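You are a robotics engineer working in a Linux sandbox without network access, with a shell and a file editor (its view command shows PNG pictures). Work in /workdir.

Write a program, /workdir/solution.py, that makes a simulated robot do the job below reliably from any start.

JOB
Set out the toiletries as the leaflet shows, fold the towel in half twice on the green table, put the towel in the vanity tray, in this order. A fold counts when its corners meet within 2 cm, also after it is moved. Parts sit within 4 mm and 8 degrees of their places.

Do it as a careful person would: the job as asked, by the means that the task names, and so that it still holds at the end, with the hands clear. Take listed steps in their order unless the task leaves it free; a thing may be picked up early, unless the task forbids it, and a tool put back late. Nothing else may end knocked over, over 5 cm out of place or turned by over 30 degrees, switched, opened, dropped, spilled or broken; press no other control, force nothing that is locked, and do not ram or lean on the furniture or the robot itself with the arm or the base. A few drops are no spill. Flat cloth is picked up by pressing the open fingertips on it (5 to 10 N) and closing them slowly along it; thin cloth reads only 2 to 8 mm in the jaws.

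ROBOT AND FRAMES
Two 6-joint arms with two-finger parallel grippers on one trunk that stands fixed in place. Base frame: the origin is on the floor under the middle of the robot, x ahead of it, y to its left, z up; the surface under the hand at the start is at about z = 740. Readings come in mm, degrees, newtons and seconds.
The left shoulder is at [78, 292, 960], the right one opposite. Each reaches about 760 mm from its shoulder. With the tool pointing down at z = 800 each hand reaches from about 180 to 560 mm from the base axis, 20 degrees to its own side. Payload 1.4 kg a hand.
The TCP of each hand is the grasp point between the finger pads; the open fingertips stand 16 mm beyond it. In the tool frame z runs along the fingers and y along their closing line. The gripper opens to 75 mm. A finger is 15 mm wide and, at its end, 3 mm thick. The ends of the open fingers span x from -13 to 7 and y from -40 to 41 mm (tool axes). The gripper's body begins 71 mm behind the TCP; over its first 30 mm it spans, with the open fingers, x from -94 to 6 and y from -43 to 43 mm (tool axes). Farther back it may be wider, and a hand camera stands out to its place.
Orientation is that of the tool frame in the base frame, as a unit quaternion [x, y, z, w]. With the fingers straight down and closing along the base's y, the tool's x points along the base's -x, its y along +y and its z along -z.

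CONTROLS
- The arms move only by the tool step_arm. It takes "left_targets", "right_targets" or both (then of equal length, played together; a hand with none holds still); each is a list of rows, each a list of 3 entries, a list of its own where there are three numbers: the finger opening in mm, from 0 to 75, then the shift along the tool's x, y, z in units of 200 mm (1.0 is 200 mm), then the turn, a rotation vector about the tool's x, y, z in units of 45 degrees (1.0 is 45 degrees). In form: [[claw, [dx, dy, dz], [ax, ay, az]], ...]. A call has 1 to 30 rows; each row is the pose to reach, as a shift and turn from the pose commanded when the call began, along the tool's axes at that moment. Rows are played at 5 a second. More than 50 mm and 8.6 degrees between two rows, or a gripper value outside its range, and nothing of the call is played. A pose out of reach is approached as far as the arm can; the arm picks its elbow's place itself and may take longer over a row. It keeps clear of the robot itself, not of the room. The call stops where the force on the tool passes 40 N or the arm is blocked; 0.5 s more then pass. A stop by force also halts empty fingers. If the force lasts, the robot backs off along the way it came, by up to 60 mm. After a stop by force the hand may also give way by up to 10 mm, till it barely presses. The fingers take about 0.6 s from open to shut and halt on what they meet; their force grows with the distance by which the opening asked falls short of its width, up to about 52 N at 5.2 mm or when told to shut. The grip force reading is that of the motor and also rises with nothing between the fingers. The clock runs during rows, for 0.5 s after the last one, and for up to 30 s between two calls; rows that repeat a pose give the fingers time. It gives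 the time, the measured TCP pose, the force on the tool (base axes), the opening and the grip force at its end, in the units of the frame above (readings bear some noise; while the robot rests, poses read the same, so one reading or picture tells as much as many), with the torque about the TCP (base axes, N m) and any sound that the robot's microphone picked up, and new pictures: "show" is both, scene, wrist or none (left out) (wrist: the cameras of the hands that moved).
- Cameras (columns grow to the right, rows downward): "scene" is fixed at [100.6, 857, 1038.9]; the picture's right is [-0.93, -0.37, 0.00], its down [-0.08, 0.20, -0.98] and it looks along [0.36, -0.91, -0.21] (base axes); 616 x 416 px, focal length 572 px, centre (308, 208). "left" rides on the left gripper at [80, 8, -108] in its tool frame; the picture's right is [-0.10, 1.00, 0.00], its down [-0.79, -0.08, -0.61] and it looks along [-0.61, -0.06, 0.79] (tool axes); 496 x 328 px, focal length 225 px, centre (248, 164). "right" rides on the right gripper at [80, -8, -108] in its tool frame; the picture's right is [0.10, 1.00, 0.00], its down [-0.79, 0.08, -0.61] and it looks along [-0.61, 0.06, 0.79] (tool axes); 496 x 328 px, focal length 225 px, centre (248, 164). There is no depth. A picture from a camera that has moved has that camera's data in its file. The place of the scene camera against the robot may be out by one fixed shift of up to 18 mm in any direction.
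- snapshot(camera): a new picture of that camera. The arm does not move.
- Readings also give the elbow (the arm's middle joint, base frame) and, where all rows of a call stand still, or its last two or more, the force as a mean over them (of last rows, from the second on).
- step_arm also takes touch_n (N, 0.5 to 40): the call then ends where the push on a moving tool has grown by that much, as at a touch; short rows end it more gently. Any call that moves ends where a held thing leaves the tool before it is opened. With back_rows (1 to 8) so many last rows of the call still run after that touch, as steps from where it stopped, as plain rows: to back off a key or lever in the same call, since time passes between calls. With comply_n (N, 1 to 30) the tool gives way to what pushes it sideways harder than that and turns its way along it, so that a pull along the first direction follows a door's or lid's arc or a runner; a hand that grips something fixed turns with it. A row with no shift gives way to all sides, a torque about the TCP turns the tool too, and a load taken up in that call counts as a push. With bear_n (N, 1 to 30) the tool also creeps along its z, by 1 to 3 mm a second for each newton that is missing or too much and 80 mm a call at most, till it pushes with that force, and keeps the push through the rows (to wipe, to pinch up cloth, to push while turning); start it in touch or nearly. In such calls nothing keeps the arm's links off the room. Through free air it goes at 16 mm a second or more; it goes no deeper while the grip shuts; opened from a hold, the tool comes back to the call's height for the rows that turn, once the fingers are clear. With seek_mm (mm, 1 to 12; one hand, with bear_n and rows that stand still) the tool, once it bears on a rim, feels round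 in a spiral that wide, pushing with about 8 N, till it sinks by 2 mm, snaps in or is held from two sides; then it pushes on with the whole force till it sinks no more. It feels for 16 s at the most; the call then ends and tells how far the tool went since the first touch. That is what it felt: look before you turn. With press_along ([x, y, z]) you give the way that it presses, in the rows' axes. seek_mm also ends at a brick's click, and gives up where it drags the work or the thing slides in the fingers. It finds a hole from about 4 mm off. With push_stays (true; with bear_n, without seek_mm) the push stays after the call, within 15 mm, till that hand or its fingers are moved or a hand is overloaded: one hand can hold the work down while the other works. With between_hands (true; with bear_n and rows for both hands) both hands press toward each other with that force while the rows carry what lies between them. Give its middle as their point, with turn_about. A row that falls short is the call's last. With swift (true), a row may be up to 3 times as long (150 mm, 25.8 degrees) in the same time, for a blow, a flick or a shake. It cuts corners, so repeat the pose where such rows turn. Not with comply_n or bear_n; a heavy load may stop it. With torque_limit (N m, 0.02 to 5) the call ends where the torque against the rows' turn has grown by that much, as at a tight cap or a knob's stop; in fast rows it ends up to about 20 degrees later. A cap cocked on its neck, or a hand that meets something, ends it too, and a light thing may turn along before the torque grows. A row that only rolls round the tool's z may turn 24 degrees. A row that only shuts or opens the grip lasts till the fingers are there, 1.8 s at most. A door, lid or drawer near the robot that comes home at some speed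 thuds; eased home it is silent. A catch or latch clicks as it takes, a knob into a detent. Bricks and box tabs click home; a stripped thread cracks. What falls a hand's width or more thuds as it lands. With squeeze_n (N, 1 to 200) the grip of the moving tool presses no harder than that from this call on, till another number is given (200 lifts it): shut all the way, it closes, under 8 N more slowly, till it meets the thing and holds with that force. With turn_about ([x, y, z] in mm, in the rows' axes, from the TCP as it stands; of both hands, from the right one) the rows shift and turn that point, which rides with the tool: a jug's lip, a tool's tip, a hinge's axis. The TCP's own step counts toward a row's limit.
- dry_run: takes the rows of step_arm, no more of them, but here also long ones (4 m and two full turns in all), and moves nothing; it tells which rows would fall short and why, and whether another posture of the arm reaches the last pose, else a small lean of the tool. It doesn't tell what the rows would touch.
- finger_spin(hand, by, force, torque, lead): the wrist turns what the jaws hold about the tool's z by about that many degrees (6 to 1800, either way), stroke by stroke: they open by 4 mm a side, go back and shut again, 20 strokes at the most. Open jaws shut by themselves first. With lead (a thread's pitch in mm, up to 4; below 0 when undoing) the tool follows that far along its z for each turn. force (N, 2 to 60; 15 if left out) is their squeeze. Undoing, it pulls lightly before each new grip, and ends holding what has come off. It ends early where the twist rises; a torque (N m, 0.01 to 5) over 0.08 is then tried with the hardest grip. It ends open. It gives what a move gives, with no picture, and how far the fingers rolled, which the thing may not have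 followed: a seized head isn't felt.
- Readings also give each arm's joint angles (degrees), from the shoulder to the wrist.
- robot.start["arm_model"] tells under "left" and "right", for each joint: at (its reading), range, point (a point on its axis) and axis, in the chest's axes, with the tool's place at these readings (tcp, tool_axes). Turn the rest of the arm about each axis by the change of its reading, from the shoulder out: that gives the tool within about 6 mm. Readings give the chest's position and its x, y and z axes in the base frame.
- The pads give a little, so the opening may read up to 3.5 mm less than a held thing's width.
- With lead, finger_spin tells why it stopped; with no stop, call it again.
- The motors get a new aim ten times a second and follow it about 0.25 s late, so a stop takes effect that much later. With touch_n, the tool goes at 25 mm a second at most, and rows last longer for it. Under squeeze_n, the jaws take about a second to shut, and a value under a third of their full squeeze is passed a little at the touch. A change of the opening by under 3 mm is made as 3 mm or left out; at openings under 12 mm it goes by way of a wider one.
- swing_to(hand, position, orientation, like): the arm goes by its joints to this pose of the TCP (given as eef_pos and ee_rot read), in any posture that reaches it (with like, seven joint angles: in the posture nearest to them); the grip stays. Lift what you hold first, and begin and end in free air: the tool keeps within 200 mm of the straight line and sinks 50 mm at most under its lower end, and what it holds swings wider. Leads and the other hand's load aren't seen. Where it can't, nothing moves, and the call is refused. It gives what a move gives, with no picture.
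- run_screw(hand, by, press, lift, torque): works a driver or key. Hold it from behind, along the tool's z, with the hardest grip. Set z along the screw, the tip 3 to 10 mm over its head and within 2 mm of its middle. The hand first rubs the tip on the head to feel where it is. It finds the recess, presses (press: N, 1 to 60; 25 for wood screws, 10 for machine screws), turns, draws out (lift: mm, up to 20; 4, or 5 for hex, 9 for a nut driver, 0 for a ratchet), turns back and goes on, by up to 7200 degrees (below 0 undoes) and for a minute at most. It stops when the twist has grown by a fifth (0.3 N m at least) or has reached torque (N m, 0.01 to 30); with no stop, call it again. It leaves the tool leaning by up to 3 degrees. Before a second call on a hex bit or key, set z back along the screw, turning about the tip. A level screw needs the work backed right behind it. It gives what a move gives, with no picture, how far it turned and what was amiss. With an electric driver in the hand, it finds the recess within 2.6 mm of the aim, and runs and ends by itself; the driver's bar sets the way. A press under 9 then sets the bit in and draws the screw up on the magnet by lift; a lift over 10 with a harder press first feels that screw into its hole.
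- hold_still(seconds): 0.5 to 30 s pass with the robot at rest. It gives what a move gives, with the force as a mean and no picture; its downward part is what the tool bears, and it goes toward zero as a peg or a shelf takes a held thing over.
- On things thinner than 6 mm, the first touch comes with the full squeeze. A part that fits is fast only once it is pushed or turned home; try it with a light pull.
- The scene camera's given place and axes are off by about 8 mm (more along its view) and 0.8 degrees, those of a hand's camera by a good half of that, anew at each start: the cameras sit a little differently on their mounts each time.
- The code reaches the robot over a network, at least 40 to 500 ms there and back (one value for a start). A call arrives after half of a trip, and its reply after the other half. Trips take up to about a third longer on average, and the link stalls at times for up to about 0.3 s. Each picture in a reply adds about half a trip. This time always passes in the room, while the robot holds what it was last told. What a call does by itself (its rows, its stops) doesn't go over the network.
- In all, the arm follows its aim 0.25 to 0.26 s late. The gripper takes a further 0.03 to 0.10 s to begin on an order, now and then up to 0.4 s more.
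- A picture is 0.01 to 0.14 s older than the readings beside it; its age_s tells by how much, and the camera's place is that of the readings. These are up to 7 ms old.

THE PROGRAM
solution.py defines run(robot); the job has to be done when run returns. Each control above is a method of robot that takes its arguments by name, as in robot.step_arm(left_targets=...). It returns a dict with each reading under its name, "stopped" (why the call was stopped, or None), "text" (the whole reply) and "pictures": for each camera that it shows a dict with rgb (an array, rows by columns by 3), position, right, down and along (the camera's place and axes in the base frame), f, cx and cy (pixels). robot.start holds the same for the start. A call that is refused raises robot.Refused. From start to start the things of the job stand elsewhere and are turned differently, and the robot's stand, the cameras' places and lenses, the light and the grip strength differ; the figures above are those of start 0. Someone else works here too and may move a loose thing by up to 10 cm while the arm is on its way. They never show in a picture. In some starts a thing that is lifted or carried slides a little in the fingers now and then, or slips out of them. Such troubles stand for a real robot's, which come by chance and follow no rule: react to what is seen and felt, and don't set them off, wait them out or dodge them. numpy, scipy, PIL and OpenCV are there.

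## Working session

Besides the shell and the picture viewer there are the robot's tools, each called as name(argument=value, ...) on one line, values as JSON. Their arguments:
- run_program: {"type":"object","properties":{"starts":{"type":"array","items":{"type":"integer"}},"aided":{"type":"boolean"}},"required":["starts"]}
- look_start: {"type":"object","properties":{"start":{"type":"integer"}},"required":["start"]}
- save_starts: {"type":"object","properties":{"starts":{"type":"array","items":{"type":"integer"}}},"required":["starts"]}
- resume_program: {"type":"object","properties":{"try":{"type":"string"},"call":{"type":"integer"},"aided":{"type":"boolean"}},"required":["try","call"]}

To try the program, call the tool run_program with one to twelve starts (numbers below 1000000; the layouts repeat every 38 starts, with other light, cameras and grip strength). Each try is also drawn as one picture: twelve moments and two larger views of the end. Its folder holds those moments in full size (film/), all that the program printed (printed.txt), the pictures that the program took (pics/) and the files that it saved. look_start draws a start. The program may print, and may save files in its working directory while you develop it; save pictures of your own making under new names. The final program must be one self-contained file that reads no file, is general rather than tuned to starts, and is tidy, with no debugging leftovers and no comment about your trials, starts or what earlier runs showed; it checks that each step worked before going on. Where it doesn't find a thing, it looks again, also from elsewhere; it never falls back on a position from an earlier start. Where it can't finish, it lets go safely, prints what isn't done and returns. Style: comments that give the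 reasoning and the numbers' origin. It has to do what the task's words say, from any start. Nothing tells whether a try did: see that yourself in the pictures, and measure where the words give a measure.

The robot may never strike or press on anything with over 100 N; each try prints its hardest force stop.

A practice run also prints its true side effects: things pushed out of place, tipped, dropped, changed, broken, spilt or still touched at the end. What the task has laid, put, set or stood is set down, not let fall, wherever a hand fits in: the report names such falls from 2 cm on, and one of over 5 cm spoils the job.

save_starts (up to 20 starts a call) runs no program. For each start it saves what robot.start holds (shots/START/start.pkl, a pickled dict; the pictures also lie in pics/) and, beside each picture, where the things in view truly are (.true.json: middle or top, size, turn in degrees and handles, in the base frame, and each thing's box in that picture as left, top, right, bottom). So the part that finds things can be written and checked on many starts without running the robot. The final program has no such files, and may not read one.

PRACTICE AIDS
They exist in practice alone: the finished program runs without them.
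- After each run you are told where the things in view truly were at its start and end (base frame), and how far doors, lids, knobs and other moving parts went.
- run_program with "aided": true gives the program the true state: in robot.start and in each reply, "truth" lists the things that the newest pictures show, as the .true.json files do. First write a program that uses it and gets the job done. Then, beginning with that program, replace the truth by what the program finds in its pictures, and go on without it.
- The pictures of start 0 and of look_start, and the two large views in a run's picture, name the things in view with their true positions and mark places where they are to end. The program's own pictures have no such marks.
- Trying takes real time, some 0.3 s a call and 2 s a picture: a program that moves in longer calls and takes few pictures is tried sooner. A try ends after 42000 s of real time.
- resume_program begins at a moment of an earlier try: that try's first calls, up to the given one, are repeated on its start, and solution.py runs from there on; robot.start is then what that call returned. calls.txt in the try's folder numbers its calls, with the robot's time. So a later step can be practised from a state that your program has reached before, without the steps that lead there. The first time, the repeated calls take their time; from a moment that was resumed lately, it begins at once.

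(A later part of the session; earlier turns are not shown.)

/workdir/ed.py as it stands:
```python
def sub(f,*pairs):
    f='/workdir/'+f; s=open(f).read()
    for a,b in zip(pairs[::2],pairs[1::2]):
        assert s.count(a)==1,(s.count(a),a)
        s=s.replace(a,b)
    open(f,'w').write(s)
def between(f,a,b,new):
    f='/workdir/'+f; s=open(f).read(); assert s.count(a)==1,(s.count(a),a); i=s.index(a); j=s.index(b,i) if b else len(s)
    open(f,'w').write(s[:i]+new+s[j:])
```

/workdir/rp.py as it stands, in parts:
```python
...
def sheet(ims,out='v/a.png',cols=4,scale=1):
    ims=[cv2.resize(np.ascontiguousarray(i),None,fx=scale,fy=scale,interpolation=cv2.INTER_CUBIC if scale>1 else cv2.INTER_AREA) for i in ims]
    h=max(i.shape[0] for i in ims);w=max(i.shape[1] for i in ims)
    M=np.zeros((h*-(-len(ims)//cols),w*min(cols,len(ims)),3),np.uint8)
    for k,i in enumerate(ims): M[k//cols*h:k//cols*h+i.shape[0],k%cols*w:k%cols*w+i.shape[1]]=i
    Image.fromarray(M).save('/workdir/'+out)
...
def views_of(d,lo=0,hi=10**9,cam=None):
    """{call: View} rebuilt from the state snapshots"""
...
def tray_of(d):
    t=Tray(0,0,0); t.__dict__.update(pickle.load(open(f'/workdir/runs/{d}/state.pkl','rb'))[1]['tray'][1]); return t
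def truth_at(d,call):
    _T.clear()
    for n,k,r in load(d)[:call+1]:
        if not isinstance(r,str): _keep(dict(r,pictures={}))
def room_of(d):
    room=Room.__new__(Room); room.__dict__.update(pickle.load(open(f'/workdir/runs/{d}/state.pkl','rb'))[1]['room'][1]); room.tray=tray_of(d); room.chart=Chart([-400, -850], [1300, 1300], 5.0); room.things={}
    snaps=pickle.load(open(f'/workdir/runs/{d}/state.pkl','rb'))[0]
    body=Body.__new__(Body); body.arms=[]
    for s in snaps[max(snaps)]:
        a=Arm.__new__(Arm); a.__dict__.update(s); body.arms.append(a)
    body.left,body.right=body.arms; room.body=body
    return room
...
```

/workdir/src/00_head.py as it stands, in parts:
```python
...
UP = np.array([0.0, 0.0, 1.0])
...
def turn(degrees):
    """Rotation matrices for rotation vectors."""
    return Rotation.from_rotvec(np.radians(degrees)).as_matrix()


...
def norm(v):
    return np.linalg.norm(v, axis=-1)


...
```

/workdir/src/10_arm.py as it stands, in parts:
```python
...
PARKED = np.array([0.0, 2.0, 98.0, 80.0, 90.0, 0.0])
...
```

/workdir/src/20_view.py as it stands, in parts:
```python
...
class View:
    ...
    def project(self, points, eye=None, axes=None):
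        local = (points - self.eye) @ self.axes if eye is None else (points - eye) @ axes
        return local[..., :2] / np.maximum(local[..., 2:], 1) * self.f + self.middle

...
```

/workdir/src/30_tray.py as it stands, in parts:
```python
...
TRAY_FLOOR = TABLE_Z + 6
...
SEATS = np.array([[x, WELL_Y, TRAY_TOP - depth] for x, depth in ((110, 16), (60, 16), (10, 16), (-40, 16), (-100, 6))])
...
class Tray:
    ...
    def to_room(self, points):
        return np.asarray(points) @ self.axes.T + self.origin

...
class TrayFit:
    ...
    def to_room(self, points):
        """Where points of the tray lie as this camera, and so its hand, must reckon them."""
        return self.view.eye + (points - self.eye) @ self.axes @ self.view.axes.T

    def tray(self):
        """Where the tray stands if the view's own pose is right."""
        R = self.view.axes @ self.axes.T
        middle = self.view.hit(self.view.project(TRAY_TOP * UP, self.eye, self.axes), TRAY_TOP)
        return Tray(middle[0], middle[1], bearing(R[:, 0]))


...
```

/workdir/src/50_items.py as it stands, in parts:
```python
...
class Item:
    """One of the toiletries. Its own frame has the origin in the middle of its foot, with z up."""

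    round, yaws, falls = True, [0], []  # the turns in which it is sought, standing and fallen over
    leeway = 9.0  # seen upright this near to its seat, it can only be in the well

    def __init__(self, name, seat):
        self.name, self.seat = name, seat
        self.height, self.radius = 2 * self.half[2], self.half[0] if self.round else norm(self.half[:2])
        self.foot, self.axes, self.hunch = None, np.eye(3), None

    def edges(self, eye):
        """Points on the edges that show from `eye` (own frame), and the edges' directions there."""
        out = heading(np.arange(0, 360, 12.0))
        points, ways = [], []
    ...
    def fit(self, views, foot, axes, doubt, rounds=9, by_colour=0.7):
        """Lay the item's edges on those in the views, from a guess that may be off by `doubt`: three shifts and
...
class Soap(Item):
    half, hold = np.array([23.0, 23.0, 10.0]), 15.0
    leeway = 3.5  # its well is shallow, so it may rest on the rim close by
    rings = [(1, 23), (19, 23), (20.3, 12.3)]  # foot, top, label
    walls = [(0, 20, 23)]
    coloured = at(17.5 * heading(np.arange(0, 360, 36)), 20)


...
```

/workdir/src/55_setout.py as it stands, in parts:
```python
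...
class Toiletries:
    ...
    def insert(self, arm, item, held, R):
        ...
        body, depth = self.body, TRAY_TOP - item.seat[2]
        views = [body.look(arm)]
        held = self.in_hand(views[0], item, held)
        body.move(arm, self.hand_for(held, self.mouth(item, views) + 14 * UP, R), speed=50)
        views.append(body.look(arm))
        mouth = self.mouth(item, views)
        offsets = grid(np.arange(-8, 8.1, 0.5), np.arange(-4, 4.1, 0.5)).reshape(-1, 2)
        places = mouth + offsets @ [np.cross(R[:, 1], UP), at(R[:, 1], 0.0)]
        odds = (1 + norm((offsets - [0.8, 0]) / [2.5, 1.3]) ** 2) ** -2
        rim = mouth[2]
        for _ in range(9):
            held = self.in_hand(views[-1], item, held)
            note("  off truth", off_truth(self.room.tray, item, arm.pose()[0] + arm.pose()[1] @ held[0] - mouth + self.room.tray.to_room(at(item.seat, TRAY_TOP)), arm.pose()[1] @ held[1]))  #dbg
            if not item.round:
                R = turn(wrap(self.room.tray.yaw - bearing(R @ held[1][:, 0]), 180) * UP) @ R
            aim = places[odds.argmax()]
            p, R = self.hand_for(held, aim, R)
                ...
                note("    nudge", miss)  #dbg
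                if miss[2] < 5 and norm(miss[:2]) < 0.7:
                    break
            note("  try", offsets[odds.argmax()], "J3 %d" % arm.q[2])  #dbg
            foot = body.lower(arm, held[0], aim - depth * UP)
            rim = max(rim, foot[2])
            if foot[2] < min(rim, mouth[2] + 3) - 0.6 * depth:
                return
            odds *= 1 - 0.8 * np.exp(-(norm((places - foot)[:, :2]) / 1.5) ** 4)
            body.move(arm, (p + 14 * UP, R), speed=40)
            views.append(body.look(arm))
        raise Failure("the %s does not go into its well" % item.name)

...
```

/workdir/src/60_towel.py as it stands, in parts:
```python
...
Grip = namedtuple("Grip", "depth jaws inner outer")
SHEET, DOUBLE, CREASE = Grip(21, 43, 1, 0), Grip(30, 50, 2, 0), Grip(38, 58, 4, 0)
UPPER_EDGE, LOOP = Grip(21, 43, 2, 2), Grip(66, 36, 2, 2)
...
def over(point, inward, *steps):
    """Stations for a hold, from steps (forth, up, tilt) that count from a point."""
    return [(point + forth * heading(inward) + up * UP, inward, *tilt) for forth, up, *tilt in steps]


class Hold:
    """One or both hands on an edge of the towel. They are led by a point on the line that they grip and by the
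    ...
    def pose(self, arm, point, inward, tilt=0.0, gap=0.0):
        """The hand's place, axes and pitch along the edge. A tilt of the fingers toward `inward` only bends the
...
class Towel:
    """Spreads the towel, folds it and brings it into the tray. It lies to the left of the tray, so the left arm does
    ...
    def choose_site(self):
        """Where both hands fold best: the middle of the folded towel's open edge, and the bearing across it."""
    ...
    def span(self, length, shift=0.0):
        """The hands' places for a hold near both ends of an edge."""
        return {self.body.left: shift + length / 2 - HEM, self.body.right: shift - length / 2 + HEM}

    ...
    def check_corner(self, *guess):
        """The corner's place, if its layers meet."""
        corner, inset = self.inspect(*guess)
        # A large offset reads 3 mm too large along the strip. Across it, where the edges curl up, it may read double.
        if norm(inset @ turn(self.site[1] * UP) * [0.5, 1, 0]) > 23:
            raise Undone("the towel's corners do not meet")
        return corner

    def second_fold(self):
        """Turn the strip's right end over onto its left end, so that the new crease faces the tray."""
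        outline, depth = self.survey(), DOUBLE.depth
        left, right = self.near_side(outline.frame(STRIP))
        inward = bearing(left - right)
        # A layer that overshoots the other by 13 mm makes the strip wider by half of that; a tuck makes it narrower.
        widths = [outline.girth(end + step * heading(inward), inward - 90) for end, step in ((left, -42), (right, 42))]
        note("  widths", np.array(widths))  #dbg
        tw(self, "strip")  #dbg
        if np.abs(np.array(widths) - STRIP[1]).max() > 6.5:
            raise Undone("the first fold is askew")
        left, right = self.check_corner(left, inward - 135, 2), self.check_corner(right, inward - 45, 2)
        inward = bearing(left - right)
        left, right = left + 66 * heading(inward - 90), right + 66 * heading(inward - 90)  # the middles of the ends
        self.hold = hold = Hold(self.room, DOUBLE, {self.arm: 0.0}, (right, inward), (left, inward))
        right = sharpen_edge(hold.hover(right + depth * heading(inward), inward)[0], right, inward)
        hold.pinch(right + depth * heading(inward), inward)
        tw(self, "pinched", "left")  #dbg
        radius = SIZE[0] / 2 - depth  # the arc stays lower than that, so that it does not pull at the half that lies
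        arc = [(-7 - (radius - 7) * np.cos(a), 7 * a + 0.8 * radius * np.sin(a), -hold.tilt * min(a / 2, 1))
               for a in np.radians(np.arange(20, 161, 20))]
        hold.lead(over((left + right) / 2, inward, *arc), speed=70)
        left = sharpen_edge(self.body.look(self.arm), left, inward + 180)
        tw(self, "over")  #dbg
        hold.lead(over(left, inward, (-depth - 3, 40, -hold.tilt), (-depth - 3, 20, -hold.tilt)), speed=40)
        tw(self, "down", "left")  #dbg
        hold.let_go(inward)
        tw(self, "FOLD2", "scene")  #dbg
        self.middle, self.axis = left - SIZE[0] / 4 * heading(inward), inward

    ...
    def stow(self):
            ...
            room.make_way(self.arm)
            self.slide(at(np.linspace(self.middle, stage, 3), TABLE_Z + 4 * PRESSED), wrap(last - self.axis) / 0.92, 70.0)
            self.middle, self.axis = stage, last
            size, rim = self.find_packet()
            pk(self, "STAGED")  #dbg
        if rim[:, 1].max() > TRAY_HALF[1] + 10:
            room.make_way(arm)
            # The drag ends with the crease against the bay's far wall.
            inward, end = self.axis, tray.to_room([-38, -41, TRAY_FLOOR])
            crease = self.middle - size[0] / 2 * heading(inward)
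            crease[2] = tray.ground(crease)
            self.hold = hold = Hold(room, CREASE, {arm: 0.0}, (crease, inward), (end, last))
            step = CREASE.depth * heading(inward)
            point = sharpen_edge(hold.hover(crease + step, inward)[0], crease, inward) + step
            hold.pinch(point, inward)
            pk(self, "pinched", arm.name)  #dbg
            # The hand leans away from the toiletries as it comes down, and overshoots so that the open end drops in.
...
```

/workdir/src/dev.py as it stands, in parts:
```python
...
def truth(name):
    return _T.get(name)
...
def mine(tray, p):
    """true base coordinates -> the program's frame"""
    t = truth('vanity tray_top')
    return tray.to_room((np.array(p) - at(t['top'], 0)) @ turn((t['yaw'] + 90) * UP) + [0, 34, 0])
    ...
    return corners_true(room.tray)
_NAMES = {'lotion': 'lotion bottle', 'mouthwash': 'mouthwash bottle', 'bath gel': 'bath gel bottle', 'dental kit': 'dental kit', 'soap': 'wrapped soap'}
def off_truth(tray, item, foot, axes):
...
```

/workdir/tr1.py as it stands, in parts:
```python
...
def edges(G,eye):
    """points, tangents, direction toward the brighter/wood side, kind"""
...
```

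```bash
cd /workdir && cat > t1.py <<'E'
from rp import *
d='047_start171'
V=views_of(d,228,262); tray=tray_of(d)
print(V.keys())
ims=[]
for i in list(V)[1:5]:
    v=V[i]; truth_at(d,i)
    it=Soap('soap',SEATS[4]); t=truth('wrapped soap'); print(t)
    foot=mine(tray,t['centre'])-10*UP
    sc,f,ax=it.fit([v],foot,np.eye(3),[2,2,2,1,1,1],14,by_colour=0)
    print(i,sc,f-foot,v.eye-foot)
    im=cv2.resize(v.raw,None,fx=4,fy=4,interpolation=cv2.INTER_CUBIC)
    pts,_=it.edges((v.eye-f)@ax); px=v.project(f+pts@ax.T)
    for p in px: cv2.circle(im,(int(p[0]*4+2),int(p[1]*4+2)),1,(255,0,0),-1)
    c=(px.mean(0)*4).astype(int)
    ims.append(im[max(c[1]-170,0):c[1]+170,c[0]-230:c[0]+230])
sheet(ims,cols=2)
E
python3 t1.py
```

```text
dict_keys([231, 235, 241, 244, 254])
{'name': 'wrapped soap', 'centre': [536.0, -25.0, 750.0], 'size': [46.0, 46.0, 20.0], 'yaw': -45.0, 'tilt': 0, 'foot_top_z': [740.0, 760.0]}
235 0.4697542290938528 [-3.01 -2.03  1.54] [-107.25   78.8    67.32]
{'name': 'wrapped soap', 'centre': [600.0, 66.0, 798.0], 'size': [46.0, 46.0, 20.0], 'yaw': -10.0, 'tilt': 0, 'foot_top_z': [788.0, 808.0]}
241 0.42211320955459386 [-3.94 -1.38  2.73] [-130.41    5.     67.7 ]
{'name': 'wrapped soap', 'centre': [600.0, 67.0, 785.0], 'size': [46.0, 46.0, 20.0], 'yaw': -10.0, 'tilt': 1, 'foot_top_z': [775.0, 795.0]}
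244 0.44281789701278895 [-3.51 -2.2   2.13] [-131.05    3.24   65.13]
{'name': 'wrapped soap', 'centre': [600.0, 67.0, 776.0], 'size': [46.0, 46.0, 20.0], 'yaw': -10.0, 'tilt': 1, 'foot_top_z': [766.0, 787.0]}
254 0.45211640449419416 [-3.73 -2.06  3.51] [-130.57    2.99   68.77]
```

View /workdir/v/a.png

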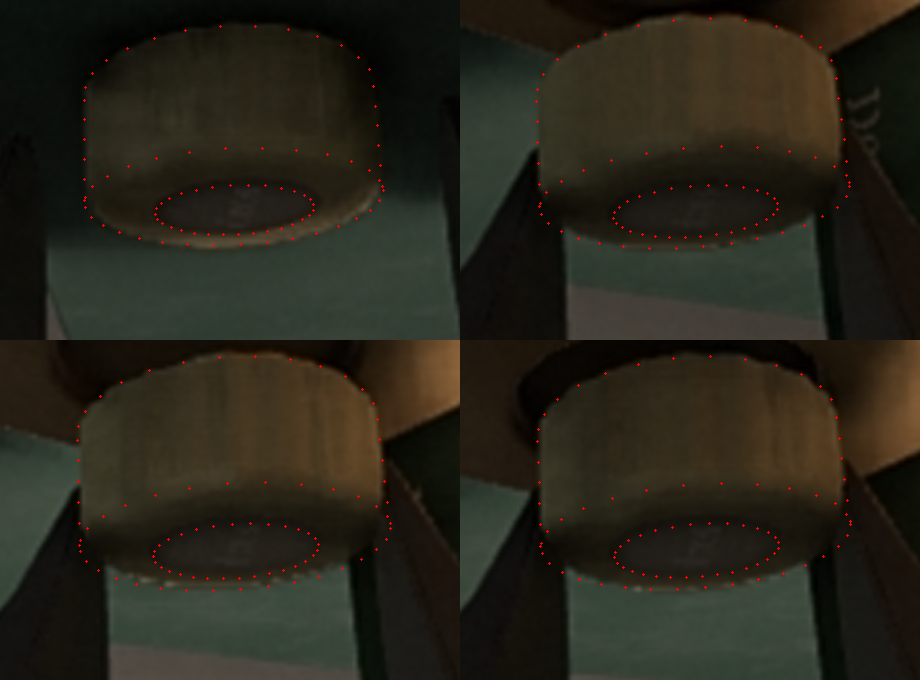

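```bash
cd /workdir && python3 - <<'E'
from ed import *
sub('src/60_towel.py',
 "Grip(38, 58, 4, 0)","Grip(35, 58, 4, 0)",
 "(-depth - 3, 40, -hold.tilt), (-depth - 3, 20, -hold.tilt)","(-depth, 40, -hold.tilt), (-depth, 20, -hold.tilt)",
 "[-38, -41, TRAY_FLOOR]","[-38, -39, TRAY_FLOOR]")
sub('src/50_items.py',
 """    leeway = 9.0  # seen upright this near to its seat, it can only be in the well
""","""    leeway = 9.0  # seen upright this near to its seat, it can only be in the well
    mirage = 0.8  # in the fingers it looks this much farther from the camera than it is
""",
 """    leeway = 3.5  # its well is shallow, so it may rest on the rim close by
""","""    leeway = 3.5  # its well is shallow, so it may rest on the rim close by
    mirage = -1.5  # its rounded edges make it look a pixel wider
""")
sub('src/55_setout.py',
 "(offsets - [0.8, 0])","(offsets - [item.mirage, 0])",
 """            odds *= 1 - 0.8 * np.exp(-(norm((places - foot)[:, :2]) / 1.5) ** 4)
""","""            for tried in (aim, foot):  # it slides on as it is pressed
                odds *= 1 - 0.6 * np.exp(-(norm((places - tried)[:, :2]) / 1.5) ** 4)
""")
E
cat > t1.py <<'E'
from rp import *
d='047_start148'
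room=room_of(d)
T=Towel(room); T.site=T.choose_site(); print(T.site, room.tray.to_room([0,0,0]),room.tray.yaw, room.body.left.base)
for arm in room.body.arms: arm.q=PARKED+[-30,0,0,0,0,0]
for L in (395,330,270):
  for shift in (0,-40,40):
    hold=Hold(room,SHEET,T.span(L,shift),T.site)
    def ok(f,u):
        s=''
        for arm in hold.places:
            try: hold.pose(arm,*over(*T.site,(f,u))[0]); s+='.'
            except Failure: s+=arm.name[0]
        return s
    print(L,shift)
    for u in (283,239,45,14,36): print('  ',u,' '.join('%d%s'%(f,ok(f,u)) for f in (range(90,300,30) if u>100 else range(-170,0,20))))
E
python3 t1.py; grep -E "misses|stroke|plucked|taken|SPREAD|site" runs/047_start148/notes.txt | cut -c1-150 | head -50
```

```text
(array([199.26, 467.66, 740.  ]), np.int64(20)) [557.55 246.86   0.  ] 45.310678989467576 [ 59.9 300.2 919. ]
395 0
   283 90.. 120.. 150.. 180.. 210.. 240.r 270.r
   239 90.. 120.. 150.. 180.. 210.. 240.r 270.r
   45 -170.r -150.r -130.r -110.r -90.r -70.. -50.. -30.. -10..
   14 -170.r -150.r -130.r -110.r -90.r -70.r -50.. -30.. -10..
   36 -170.r -150.r -130.r -110.r -90.r -70.. -50.. -30.. -10..
395 -40
   283 90.. 120.. 150.. 180.. 210.. 240.. 270.r
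   239 90.. 120.. 150.. 180.. 210.. 240.. 270.r
   45 -170.r -150.r -130.r -110.r -90.r -70.. -50.. -30.. -10..
   14 -170.r -150.r -130.r -110.r -90.r -70.. -50.. -30.. -10..
   36 -170.r -150.r -130.r -110.r -90.r -70.. -50.. -30.. -10..
395 40
   283 90.. 120.. 150.. 180.. 210.r 240.r 270.r
   239 90.. 120.. 150.. 180.. 210.r 240.r 270.r
   45 -170.r -150.r -130.r -110.r -90.r -70.r -50.r -30.. -10..
   14 -170.r -150.r -130.r -110.r -90.r -70.r -50.r -30.. -10..
   36 -170.r -150.r -130.r -110.r -90.r -70.r -50.r -30.. -10..
330 0
   283 90.. 120.. 150.. 180.. 210.r 240.r 270.r
   239 90.. 120.. 150.. 180.. 210.r 240.r 270.r
   45 -170.r -150.r -130.r -110.r -90.r -70.r -50.r -30.. -10..
   14 -170.r -150.r -130.r -110.r -90.r -70.r -50.r -30.. -10..
   36 -170.r -150.r -130.r -110.r -90.r -70.r -50.r -30.. -10..
330 -40
   283 90.. 120.. 150.. 180.. 210.. 240.r 270.r
   239 90.. 120.. 150.. 180.. 210.. 240.r 270.r
   45 -170.r -150.r -130.r -110.r -90.r -70.. -50.. -30.. -10..
   14 -170.r -150.r -130.r -110.r -90.r -70.. -50.. -30.. -10..
   36 -170.r -150.r -130.r -110.r -90.r -70.. -50.. -30.. -10..
330 40
   283 90.. 120.. 150.. 180.r 210.r 240.r 270.r
   239 90.. 120.. 150.. 180.r 210.r 240.r 270.r
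   45 -170.r -150.r -130.r -110.r -90.r -70.r -50.r -30.r -10..
   14 -170.r -150.r -130.r -110.r -90.r -70.r -50.r -30.r -10.r
   36 -170.r -150.r -130.r -110.r -90.r -70.r -50.r -30.r -10..
270 0
   283 90.. 120.. 150.. 180.r 210.r 240.r 270.r
   239 90.. 120.. 150.. 180.r 210.r 240.r 270.r
   45 -170.r -150.r -130.r -110.r -90.r -70.r -50.r -30.r -10..
   14 -170.r -150.r -130.r -110.r -90.r -70.r -50.r -30.r -10..
   36 -170.r -150.r -130.r -110.r -90.r -70.r -50.r -30.r -10..
270 -40
   283 90.. 120.. 150.. 180.. 210.r 240.r 270.r
   239 90.. 120.. 150.. 180.. 210.. 240.r 270.r
   45 -170.r -150.r -130.r -110.r -90.r -70.r -50.. -30.. -10..
   14 -170.r -150.r -130.r -110.r -90.r -70.r -50.. -30.. -10..
   36 -170.r -150.r -130.r -110.r -90.r -70.r -50.. -30.. -10..
270 40
   283 90.. 120.. 150.r 180.r 210.r 240.r 270.r
   239 90.. 120.. 150.r 180.r 210.r 240.r 270.r
   45 -170.r -150.r -130.r -110.r -90.r -70.r -50.r -30.r -10.r
   14 -170.r -150.r -130.r -110.r -90.r -70.r -50.r -30.r -10.r
   36 -170.r -150.r -130.r -110.r -90.r -70.r -50.r -30.r -10.r
[347] site [199.3 467.7 740. ] 20 [-95. 410. 740.] 239.89 239.89
[353] misses [[ 69.5 229.7] [248.2   5.5]] plain [ 30. 174.] 1 tired 0
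[353] stroke [128.1 123.2 115.7   0.   22.2 -29.7 300. ] lack 240.35
[371] misses [[ 54.  189.1] [ 45.7   7. ]] plain [ 30.  345.3] 1 tired 0
[371] stroke [ 98.1  80.3  22.2   3.8  34.6  31.8 300. ] lack 181.70
[391] misses [[134.4 113.3] [  7.1  26.7]] plain [ 30.  361.8] 1 tired 0
[391] stroke [ 72.7 151.4  12.8   0.    0.   13.3 220. ] lack 128.21
[401] misses [[135.6 121.4] [  7.9  32.4]] plain [ 30.  354.8] 1 tired 1
[401] stroke [ 55.2  76.3  23.    0.    0.   27.4 240. ] lack 129.14
[416] misses [[96.7 69.2] [38.7  1. ]] plain [ 30.  341.9] 1 tired 0
[416] stroke [ 61.9  45.3  36.4   0.    0.   -7.4 100. ] lack 90.38
[431] misses [[31.3 88.5] [30.9  2.6]] plain [137.8 349.2] 1 tired 0
[431] stroke [ 58.8  34.8  24.7   0.    0.  -10.8 160. ] lack 81.10
[450] misses [[11.2 65.6] [32.   4. ]] plain [274.  344.6] 1 tired 0
[450] stroke [ 30.4  29.   16.5   0.    0.   -7.1 100. ] lack 55.21
[469] misses [[ 2.9 69.8] [28.8  8. ]] plain [303.8 344.1] 1 tired 0
[469] stroke [23.3 17.3 14.6  2.2  0.  -6.  80. ] lack 62.77
[485] misses [[ 1.9 66.6] [25.4 10.4]] plain [310.4 340.5] 1 tired 1
[485] stroke [19.8  6.5  6.4  0.   0.  -3.2 40. ] lack 54.73
[501] misses [[ 3.9 71.6] [28.1  9. ]] plain [303.9 340.1] 1 tired 2
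[501] stroke [ 4.6  3.1  5.5  1.   1.3 -0.  40. ] lack 59.97
[517] misses [[ 3.4 72.1] [39.9  2.2]] plain [301.2 341.3] 1 tired 0
[517] stroke [ 2.   15.4  20.31  0.49  0.    0.   20.  ] lack 61.15
[533] misses [[ 1.1 73.3] [40.9  2.2]] plain [301.6 341.2] 1 tired 1
[533] stroke [ 1.35  8.03  9.77  1.7   0.   -1.72 20.  ] lack 62.98
[553] misses [[ 3.1 71.1] [40.6  1.7]] plain [303.8 339. ] 1 tired 2
[553] stroke [34.1  4.1  3.7  0.   0.   5.8 80. ] lack 60.96
[573] misses [[ 3.9 71.4] [27.5  7.7]] plain [310.  341.4] 1 tired 3
[573] stroke [15.  31.3 32.6 14.3  0.  -5.9 80. ] lack 63.31
[589] misses [[ 1.  67.9] [24.2  7.7]] plain [319.3 343.2] 1 tired 4
[589] stroke [17.7 29.8 26.5  0.1  0.  -3.1 40. ] lack 56.53
[605] misses [[ 2.1 71.6] [26.3  6.4]] plain [313.2 346.4] 1 tired 5
[605] stroke [ 2.  28.3 34.8  3.   0.  -1.7 20. ] lack 62.61
[621] misses [[ 3.  70.6] [29.3  6.2]] plain [305.6 346.7] 1 tired 6
[621] stroke [ 0.  27.4 34.9  0.6  0.   0.  20. ] lack 60.92
[637] misses [[ 4.9 71.5] [32.8  5.2]] plain [312.2 342.3] 1 tired 7
[637] stroke [ 0.  29.2 36.8  0.7  0.  -0.  20. ] lack 61.99
[653] misses [[ 1.6 71.8] [36.1  6.4]] plain [313. 335.] 1 tired 8
[653] stroke [30.  31.  28.2  0.   0.   4.5 60. ] lack 63.04
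[673] misses [[ 1.9 74.9] [26.5  7.7]] plain [309.4 342.8] 1 tired 9
[673] stroke [12.8 28.1 32.9 12.7  0.  -0.  60. ] lack 66.55
[692] misses [[ 2.2 69.5] [26.8  6.1]] plain [309.6 345.8] 1 tired 10
[692] stroke [ 1.2 30.2 36.4  2.5  0.  -1.7 20. ] lack 58.22
[711] misses [[ 1.9 68.5] [27.4  5.1]] plain [313.8 346.2] 1 tired 11
[711] stroke [ 0.9 30.5 36.3  1.4  8.5 -1.7 20. ] lack 58.54
[730] misses [[ 2.6 68.6] [30.4  5.3]] plain [305.6 345.3] 1 tired 12
[730] stroke [ 0.  29.5 38.5  0.3  0.  -0.  20. ] lack 58.87
[738] plucked [[96,114,3],[286,-117,3],[31,-230,3],[-87,64,3]] tips [[-56,89,7]] D []
[758] misses [[136.9  11.8] [ 79.3 123.4]] plain [174.4  78.6] 1 tired 0
[758] stroke [144.7 127.  129.5   0.    6.2 -27.7 240. ] lack 130.07
```

```bash
cd /workdir && cat an10.py; for r in 046 047; do python3 an8.py $r; done | cut -c1-200
```

```text
"""measured insets (across, along) against truth"""
import sys,re,glob,numpy as np
for run in sys.argv[1:]:
  for d in sorted(glob.glob(f'runs/{run}_start*')):
    N=open(d+'/notes.txt').read().split('\n'); out=[]; seen=set()
    for i,l in enumerate(N):
        m=re.match(r'\[\d+\] site \[.*?\] (-?\d+)',l)
        if m: a=np.radians(int(m[1])); R=np.array([[np.cos(a),-np.sin(a)],[np.sin(a),np.cos(a)]])
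        m=re.match(r'\[(\d+)\] (FOLD1|FOLD2) .*?(\[\[.*\]\])',l)
        if m: P=np.array(eval(m[3]),float); fold=m[1]
        m=re.match(r'\[(\d+)\] +inset (\d) \[(.*)\]',l)
        if m:
            v=np.array(m[3].split(),float)[:2]@R; left=float(N[i-1].split(']')[2].split()[0])<np.degrees(a)
            if (fold,left) in seen: continue
            seen.add((fold,left))
            if m[2]=='4': q=P.copy(); q[0]=0
            else: q=P[(P[:,1]>0)==left]
            q=q[np.argsort(q[:,2])]; t=q[-1,:2]-[q[:,0].min(),q[:,1].max() if left else q[:,1].min()]
            if np.linalg.norm(v-t)>6 or np.linalg.norm(v)>17: out.append('%s:%s%s %s~%s'%(m[1],m[2],'RL'[int(left)],v.round().astype(int).tolist(),t.astype(int).tolist()))
    if out: print(d[5:],len(seen),' | '.join(out).replace(', ',','))
046_start123 [ 3 10 -5 12] [ 3 10 -4 11  5  5] 11 [ 5  9  2 11  5  5] 11
046_start126 [ 3  4  1 11] [ 3  5  1  6 -4 -7] 13 [  5   0   5  -1  -1 -13] 14
046_start128 [  3   4 -15  20] [  1   5 -12   5  -2   3] 13 [ 3  7 -9  7 -2  3] 12
046_start129 [ 4  7  0 10] [ 5  5  4  8 -1 -5] 13 [ 2  1  2  2 -3 -8] 11
046_start130 [ 2  5  1 14] [ 3  5 -2 14 -3  4] 14 [ 4  6  0 10 -1  1] 10
046_start131 [ 2  5 -1 13] [ 1  5 -2  9 -1  3] 9 [ 1  3 -1  5  0 -2] 7
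046_start132 [ 7  4  1 10] [ 6  3  2  8  3 -3] 11 [ 5  0  3  3  0 -8] 11
046_start134 [ 4  6 -5 13] [ 3  6 -6 11 -2  4] 12 [ 4  6 -3  9 -1  3] 9
046_start136 [ 1  4 -2 12] [ 2  3  1  8 -3 -4] 12 [ 1 -1  5  5 -1 -9] 15
046_start137 [ 0  7  0 14] [ 2  4  4  6  5 -1] 7 [4 2 9 6 9 0] 10
046_start138 [-2  7 -1 10] [ 0  5  2 14 -2  1] 14 [-1  0  2  6 -1 -8] 14
[ 2.5  5.7 -2.4 12.6  2.6  5.1 -1.1  9.1 -0.5  0.  12.1  3.   3.   1.4  5.7  0.4 -3.3 11.5]
[2.2 1.8 4.5 2.7 1.7 1.8 4.6 2.9 3.1 4.  2.1 1.9 3.3 4.5 3.4 3.3 5.8 2.3]
047_start139 [ 1  6 -2 11] [ 0  5  0  8  0 -2] 10 [ 3  0  7  4  3 -6] 10
047_start141 [1 6 1 8] [ 2  6  9 12  4  1] 15 [ 1  3  8  8  4 -2] 11
047_start142 [-2  1 -3  7] [-2  3  0  7 -1 -7] 14 [-2  0  3  5  0 -7] 12
047_start143 [ 1  6 -3  8] [ 1  6  3  9  0 -4] 13 [  3   1   9   7   4 -12] 19
047_start144 [-1  5 -5  9] [-2  5 -4  7  0 -5] 12 [ 0  2  1  4 -2 -5] 9
047_start145 [-1  8 -1  9] [ 0  7  1  6 -2 -7] 14 [-1  3  4  3 -2 -9] 13
047_start146 [ 2  8  1 11] [ 1  8  1 12 -5  4] 12 [ 2  4  4  9 -2 -2] 12
047_start147 [ 1  5 -3 11] [ 0  4 -5  7 -1 -1] 8 [ 4  0  2  4  3 -7] 11
047_start148 [-1  3 10  9] [-2  2 19 13  6 -6] 23 [ -1   0  20   7   0 -11] 26
047_start149 [ 0  6 -6 12] [-2  6  0 12  2 -1] 13 [ 1  1  6  7  5 -7] 14
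047_start165 [ 0  6 -2 11] [-2  7 -6  6 -9 -6] 14 [ 2  4  2  5 -2 -6] 11
047_start171 [-1  5 -3 15] [-1  4 -3 12  6  1] 14 [1 4 2 9 5 1] 9
[ 0.   5.4 -1.3 10.1 -0.6  5.2  1.2  9.2  0.  -2.8 13.8  1.1  1.8  5.7  6.   1.3 -6.1 13.5]
[1.2 1.8 3.9 2.1 1.4 1.7 6.6 2.6 4.1 3.5 3.5 1.8 1.6 5.  2.  2.8 3.6 4.8]
```

```bash
cd /workdir && sed 's/if np.linalg.norm(v-t)>6 or np.linalg.norm(v)>17:/if m[2]=="4" or abs(v[0])>8:/' an10.py > an10b.py; python3 an10b.py 044 045 046 047 | cut -c1-200; grep -E "inset|widths|FOLD|packet" runs/047_start148/notes.txt | tail -12 | cut -c1-170
```

```text
044_start0 9 344:2L [13,1]~[6,0] | 1047:2R [8,8]~[3,20] | 1180:4L [4,-16]~[8,-8]
044_start10 13 762:4L [5,-7]~[3,-10]
044_start19 9 1011:4L [1,-12]~[3,-8]
044_start21 2 367:2R [10,6]~[6,7]
044_start3 2 349:2L [34,1]~[3,0] | 352:2R [16,13]~[0,14]
044_start34 4 545:2R [17,20]~[10,14] | 593:2R [19,25]~[0,19]
044_start35 4 451:2R [10,12]~[0,11]
044_start8 10 407:2L [11,0]~[0,0] | 1056:2R [22,15]~[0,9]
044_start9 11 458:2L [8,0]~[2,0] | 461:2R [8,6]~[0,12] | 1074:4L [4,-10]~[8,-11]
045_start1 3 564:4L [2,-11]~[0,-14]
045_start10 3 607:4L [0,-2]~[6,-6]
045_start11 3 426:2R [13,13]~[1,11] | 458:4L [0,-8]~[0,-14]
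045_start19 5 474:2L [22,2]~[12,0] | 492:2R [15,20]~[9,16] | 572:4L [5,-7]~[8,-6]
045_start21 5 398:2L [10,0]~[4,0] | 1325:2L [10,0]~[6,0] | 1361:4L [0,-18]~[6,-13]
045_start3 3 383:2L [10,0]~[4,0] | 419:4L [1,-6]~[7,-5]
045_start34 3 529:4L [1,-8]~[6,-7]
045_start37 3 723:4L [1,-6]~[5,-9]
045_start7 3 344:2R [10,7]~[4,9] | 376:4L [0,-10]~[0,-14]
045_start8 3 424:4L [1,-12]~[0,-13]
046_start123 3 355:2L [8,0]~[3,0] | 390:4L [2,-8]~[9,-6]
046_start126 3 411:4L [0,-14]~[0,-13]
046_start128 3 950:2L [9,0]~[3,0] | 993:4L [10,0]~[10,-2]
046_start129 3 358:2L [9,0]~[4,0] | 393:4L [0,-12]~[0,-13]
046_start130 3 399:4L [0,-5]~[0,-10]
046_start131 3 810:4L [0,0]~[1,-6]
046_start132 3 484:2L [10,0]~[7,0] | 487:2R [9,7]~[1,10] | 519:4L [1,-9]~[3,-11]
046_start134 3 416:4L [1,-4]~[4,-7]
046_start136 3 545:4L [0,-8]~[0,-12]
046_start137 3 352:2R [9,16]~[0,14] | 384:4L [4,-9]~[5,-7]
046_start138 3 436:4L [0,-9]~[0,-13]
047_start139 3 427:4L [1,-11]~[0,-10]
047_start141 3 468:4L [7,-3]~[4,-11]
047_start142 3 494:4L [0,-8]~[1,-14]
047_start143 3 376:4L [0,-12]~[0,-13]
047_start144 3 519:4L [1,-15]~[4,-12]
047_start145 3 422:4L [1,-11]~[0,-14]
047_start146 3 397:4L [0,-5]~[0,-8]
047_start147 3 406:4L [0,-9]~[4,-8]
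047_start148 3 2579:2R [19,5]~[10,9] | 2612:4L [6,-10]~[8,-19]
047_start149 3 446:4L [4,-11]~[4,-13]
047_start165 3 585:4L [1,-16]~[0,-13]
047_start171 3 744:4L [2,-6]~[9,-11]
[2560] FOLD1 [[-3,194,11],[15,-191,10],[5,-200,3],[-2,191,5]]   D [3, 13]
[2573]   widths [142.5 148.1]
[2576]   inset 2 [4.67 1.79 0.  ] True
[2579]   inset 2 [16.59 11.19  0.  ] True
[2597] FOLD2 [[-3,194,10],[21,11,7],[8,-8,11],[2,-2,-6]]   D [23]
[2609] packet [ 11.4 476.7 740. ] 111.00 [206.1 143.3]
[2612]   inset 4 [ 8.9  -7.83  0.  ] True
[2629] packet [ 11.8 476.9 740. ] 111.00 [206.  143.1]
[2644] packet [-34.7 306.1 740. ] 138.00 [204.6 142.2]
[2669] packet [-37.6  29.3 740. ] 136.50 [203.4 145.4]
```

```bash
cd /workdir && python3 - <<'E'
from ed import *
sub('src/60_towel.py',
 """        # A large offset reads 3 mm too large along the strip. Across it, where the edges curl up, it may read double.
        if norm(inset @ turn(self.site[1] * UP) * [0.5, 1, 0]) > 23:""",
 """        # A large offset reads 3 mm too large. One across the strip counts more, as the second fold adds to it.
        if norm(inset @ turn(self.site[1] * UP) * [1.25, 1, 0]) > 23:""")
E
python3 build.py && cat build.py && python3 -c "print([(s,s%38) for s in (186,209,152,153,154,156,157,158,160,163,164,166)])"
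```

```text
"""build.py [exp file] | build.py final"""
import sys,glob
arg=sys.argv[1] if len(sys.argv)>1 else None
src=''.join(open(f).read() for f in sorted(glob.glob('/workdir/src/[0-9]*.py')))
if arg=='final':
    src=''.join(l for l in src.splitlines(True) if not l.rstrip().endswith('#dbg')).rstrip()+'\n'
else:
    if arg: src+=open(arg).read()
    src+=open('/workdir/src/dev.py').read()
compile(src,'solution.py','exec')
open('/workdir/solution.py','w').write(src)
[(186, 34), (209, 19), (152, 0), (153, 1), (154, 2), (156, 4), (157, 5), (158, 6), (160, 8), (163, 11), (164, 12), (166, 14)]
```

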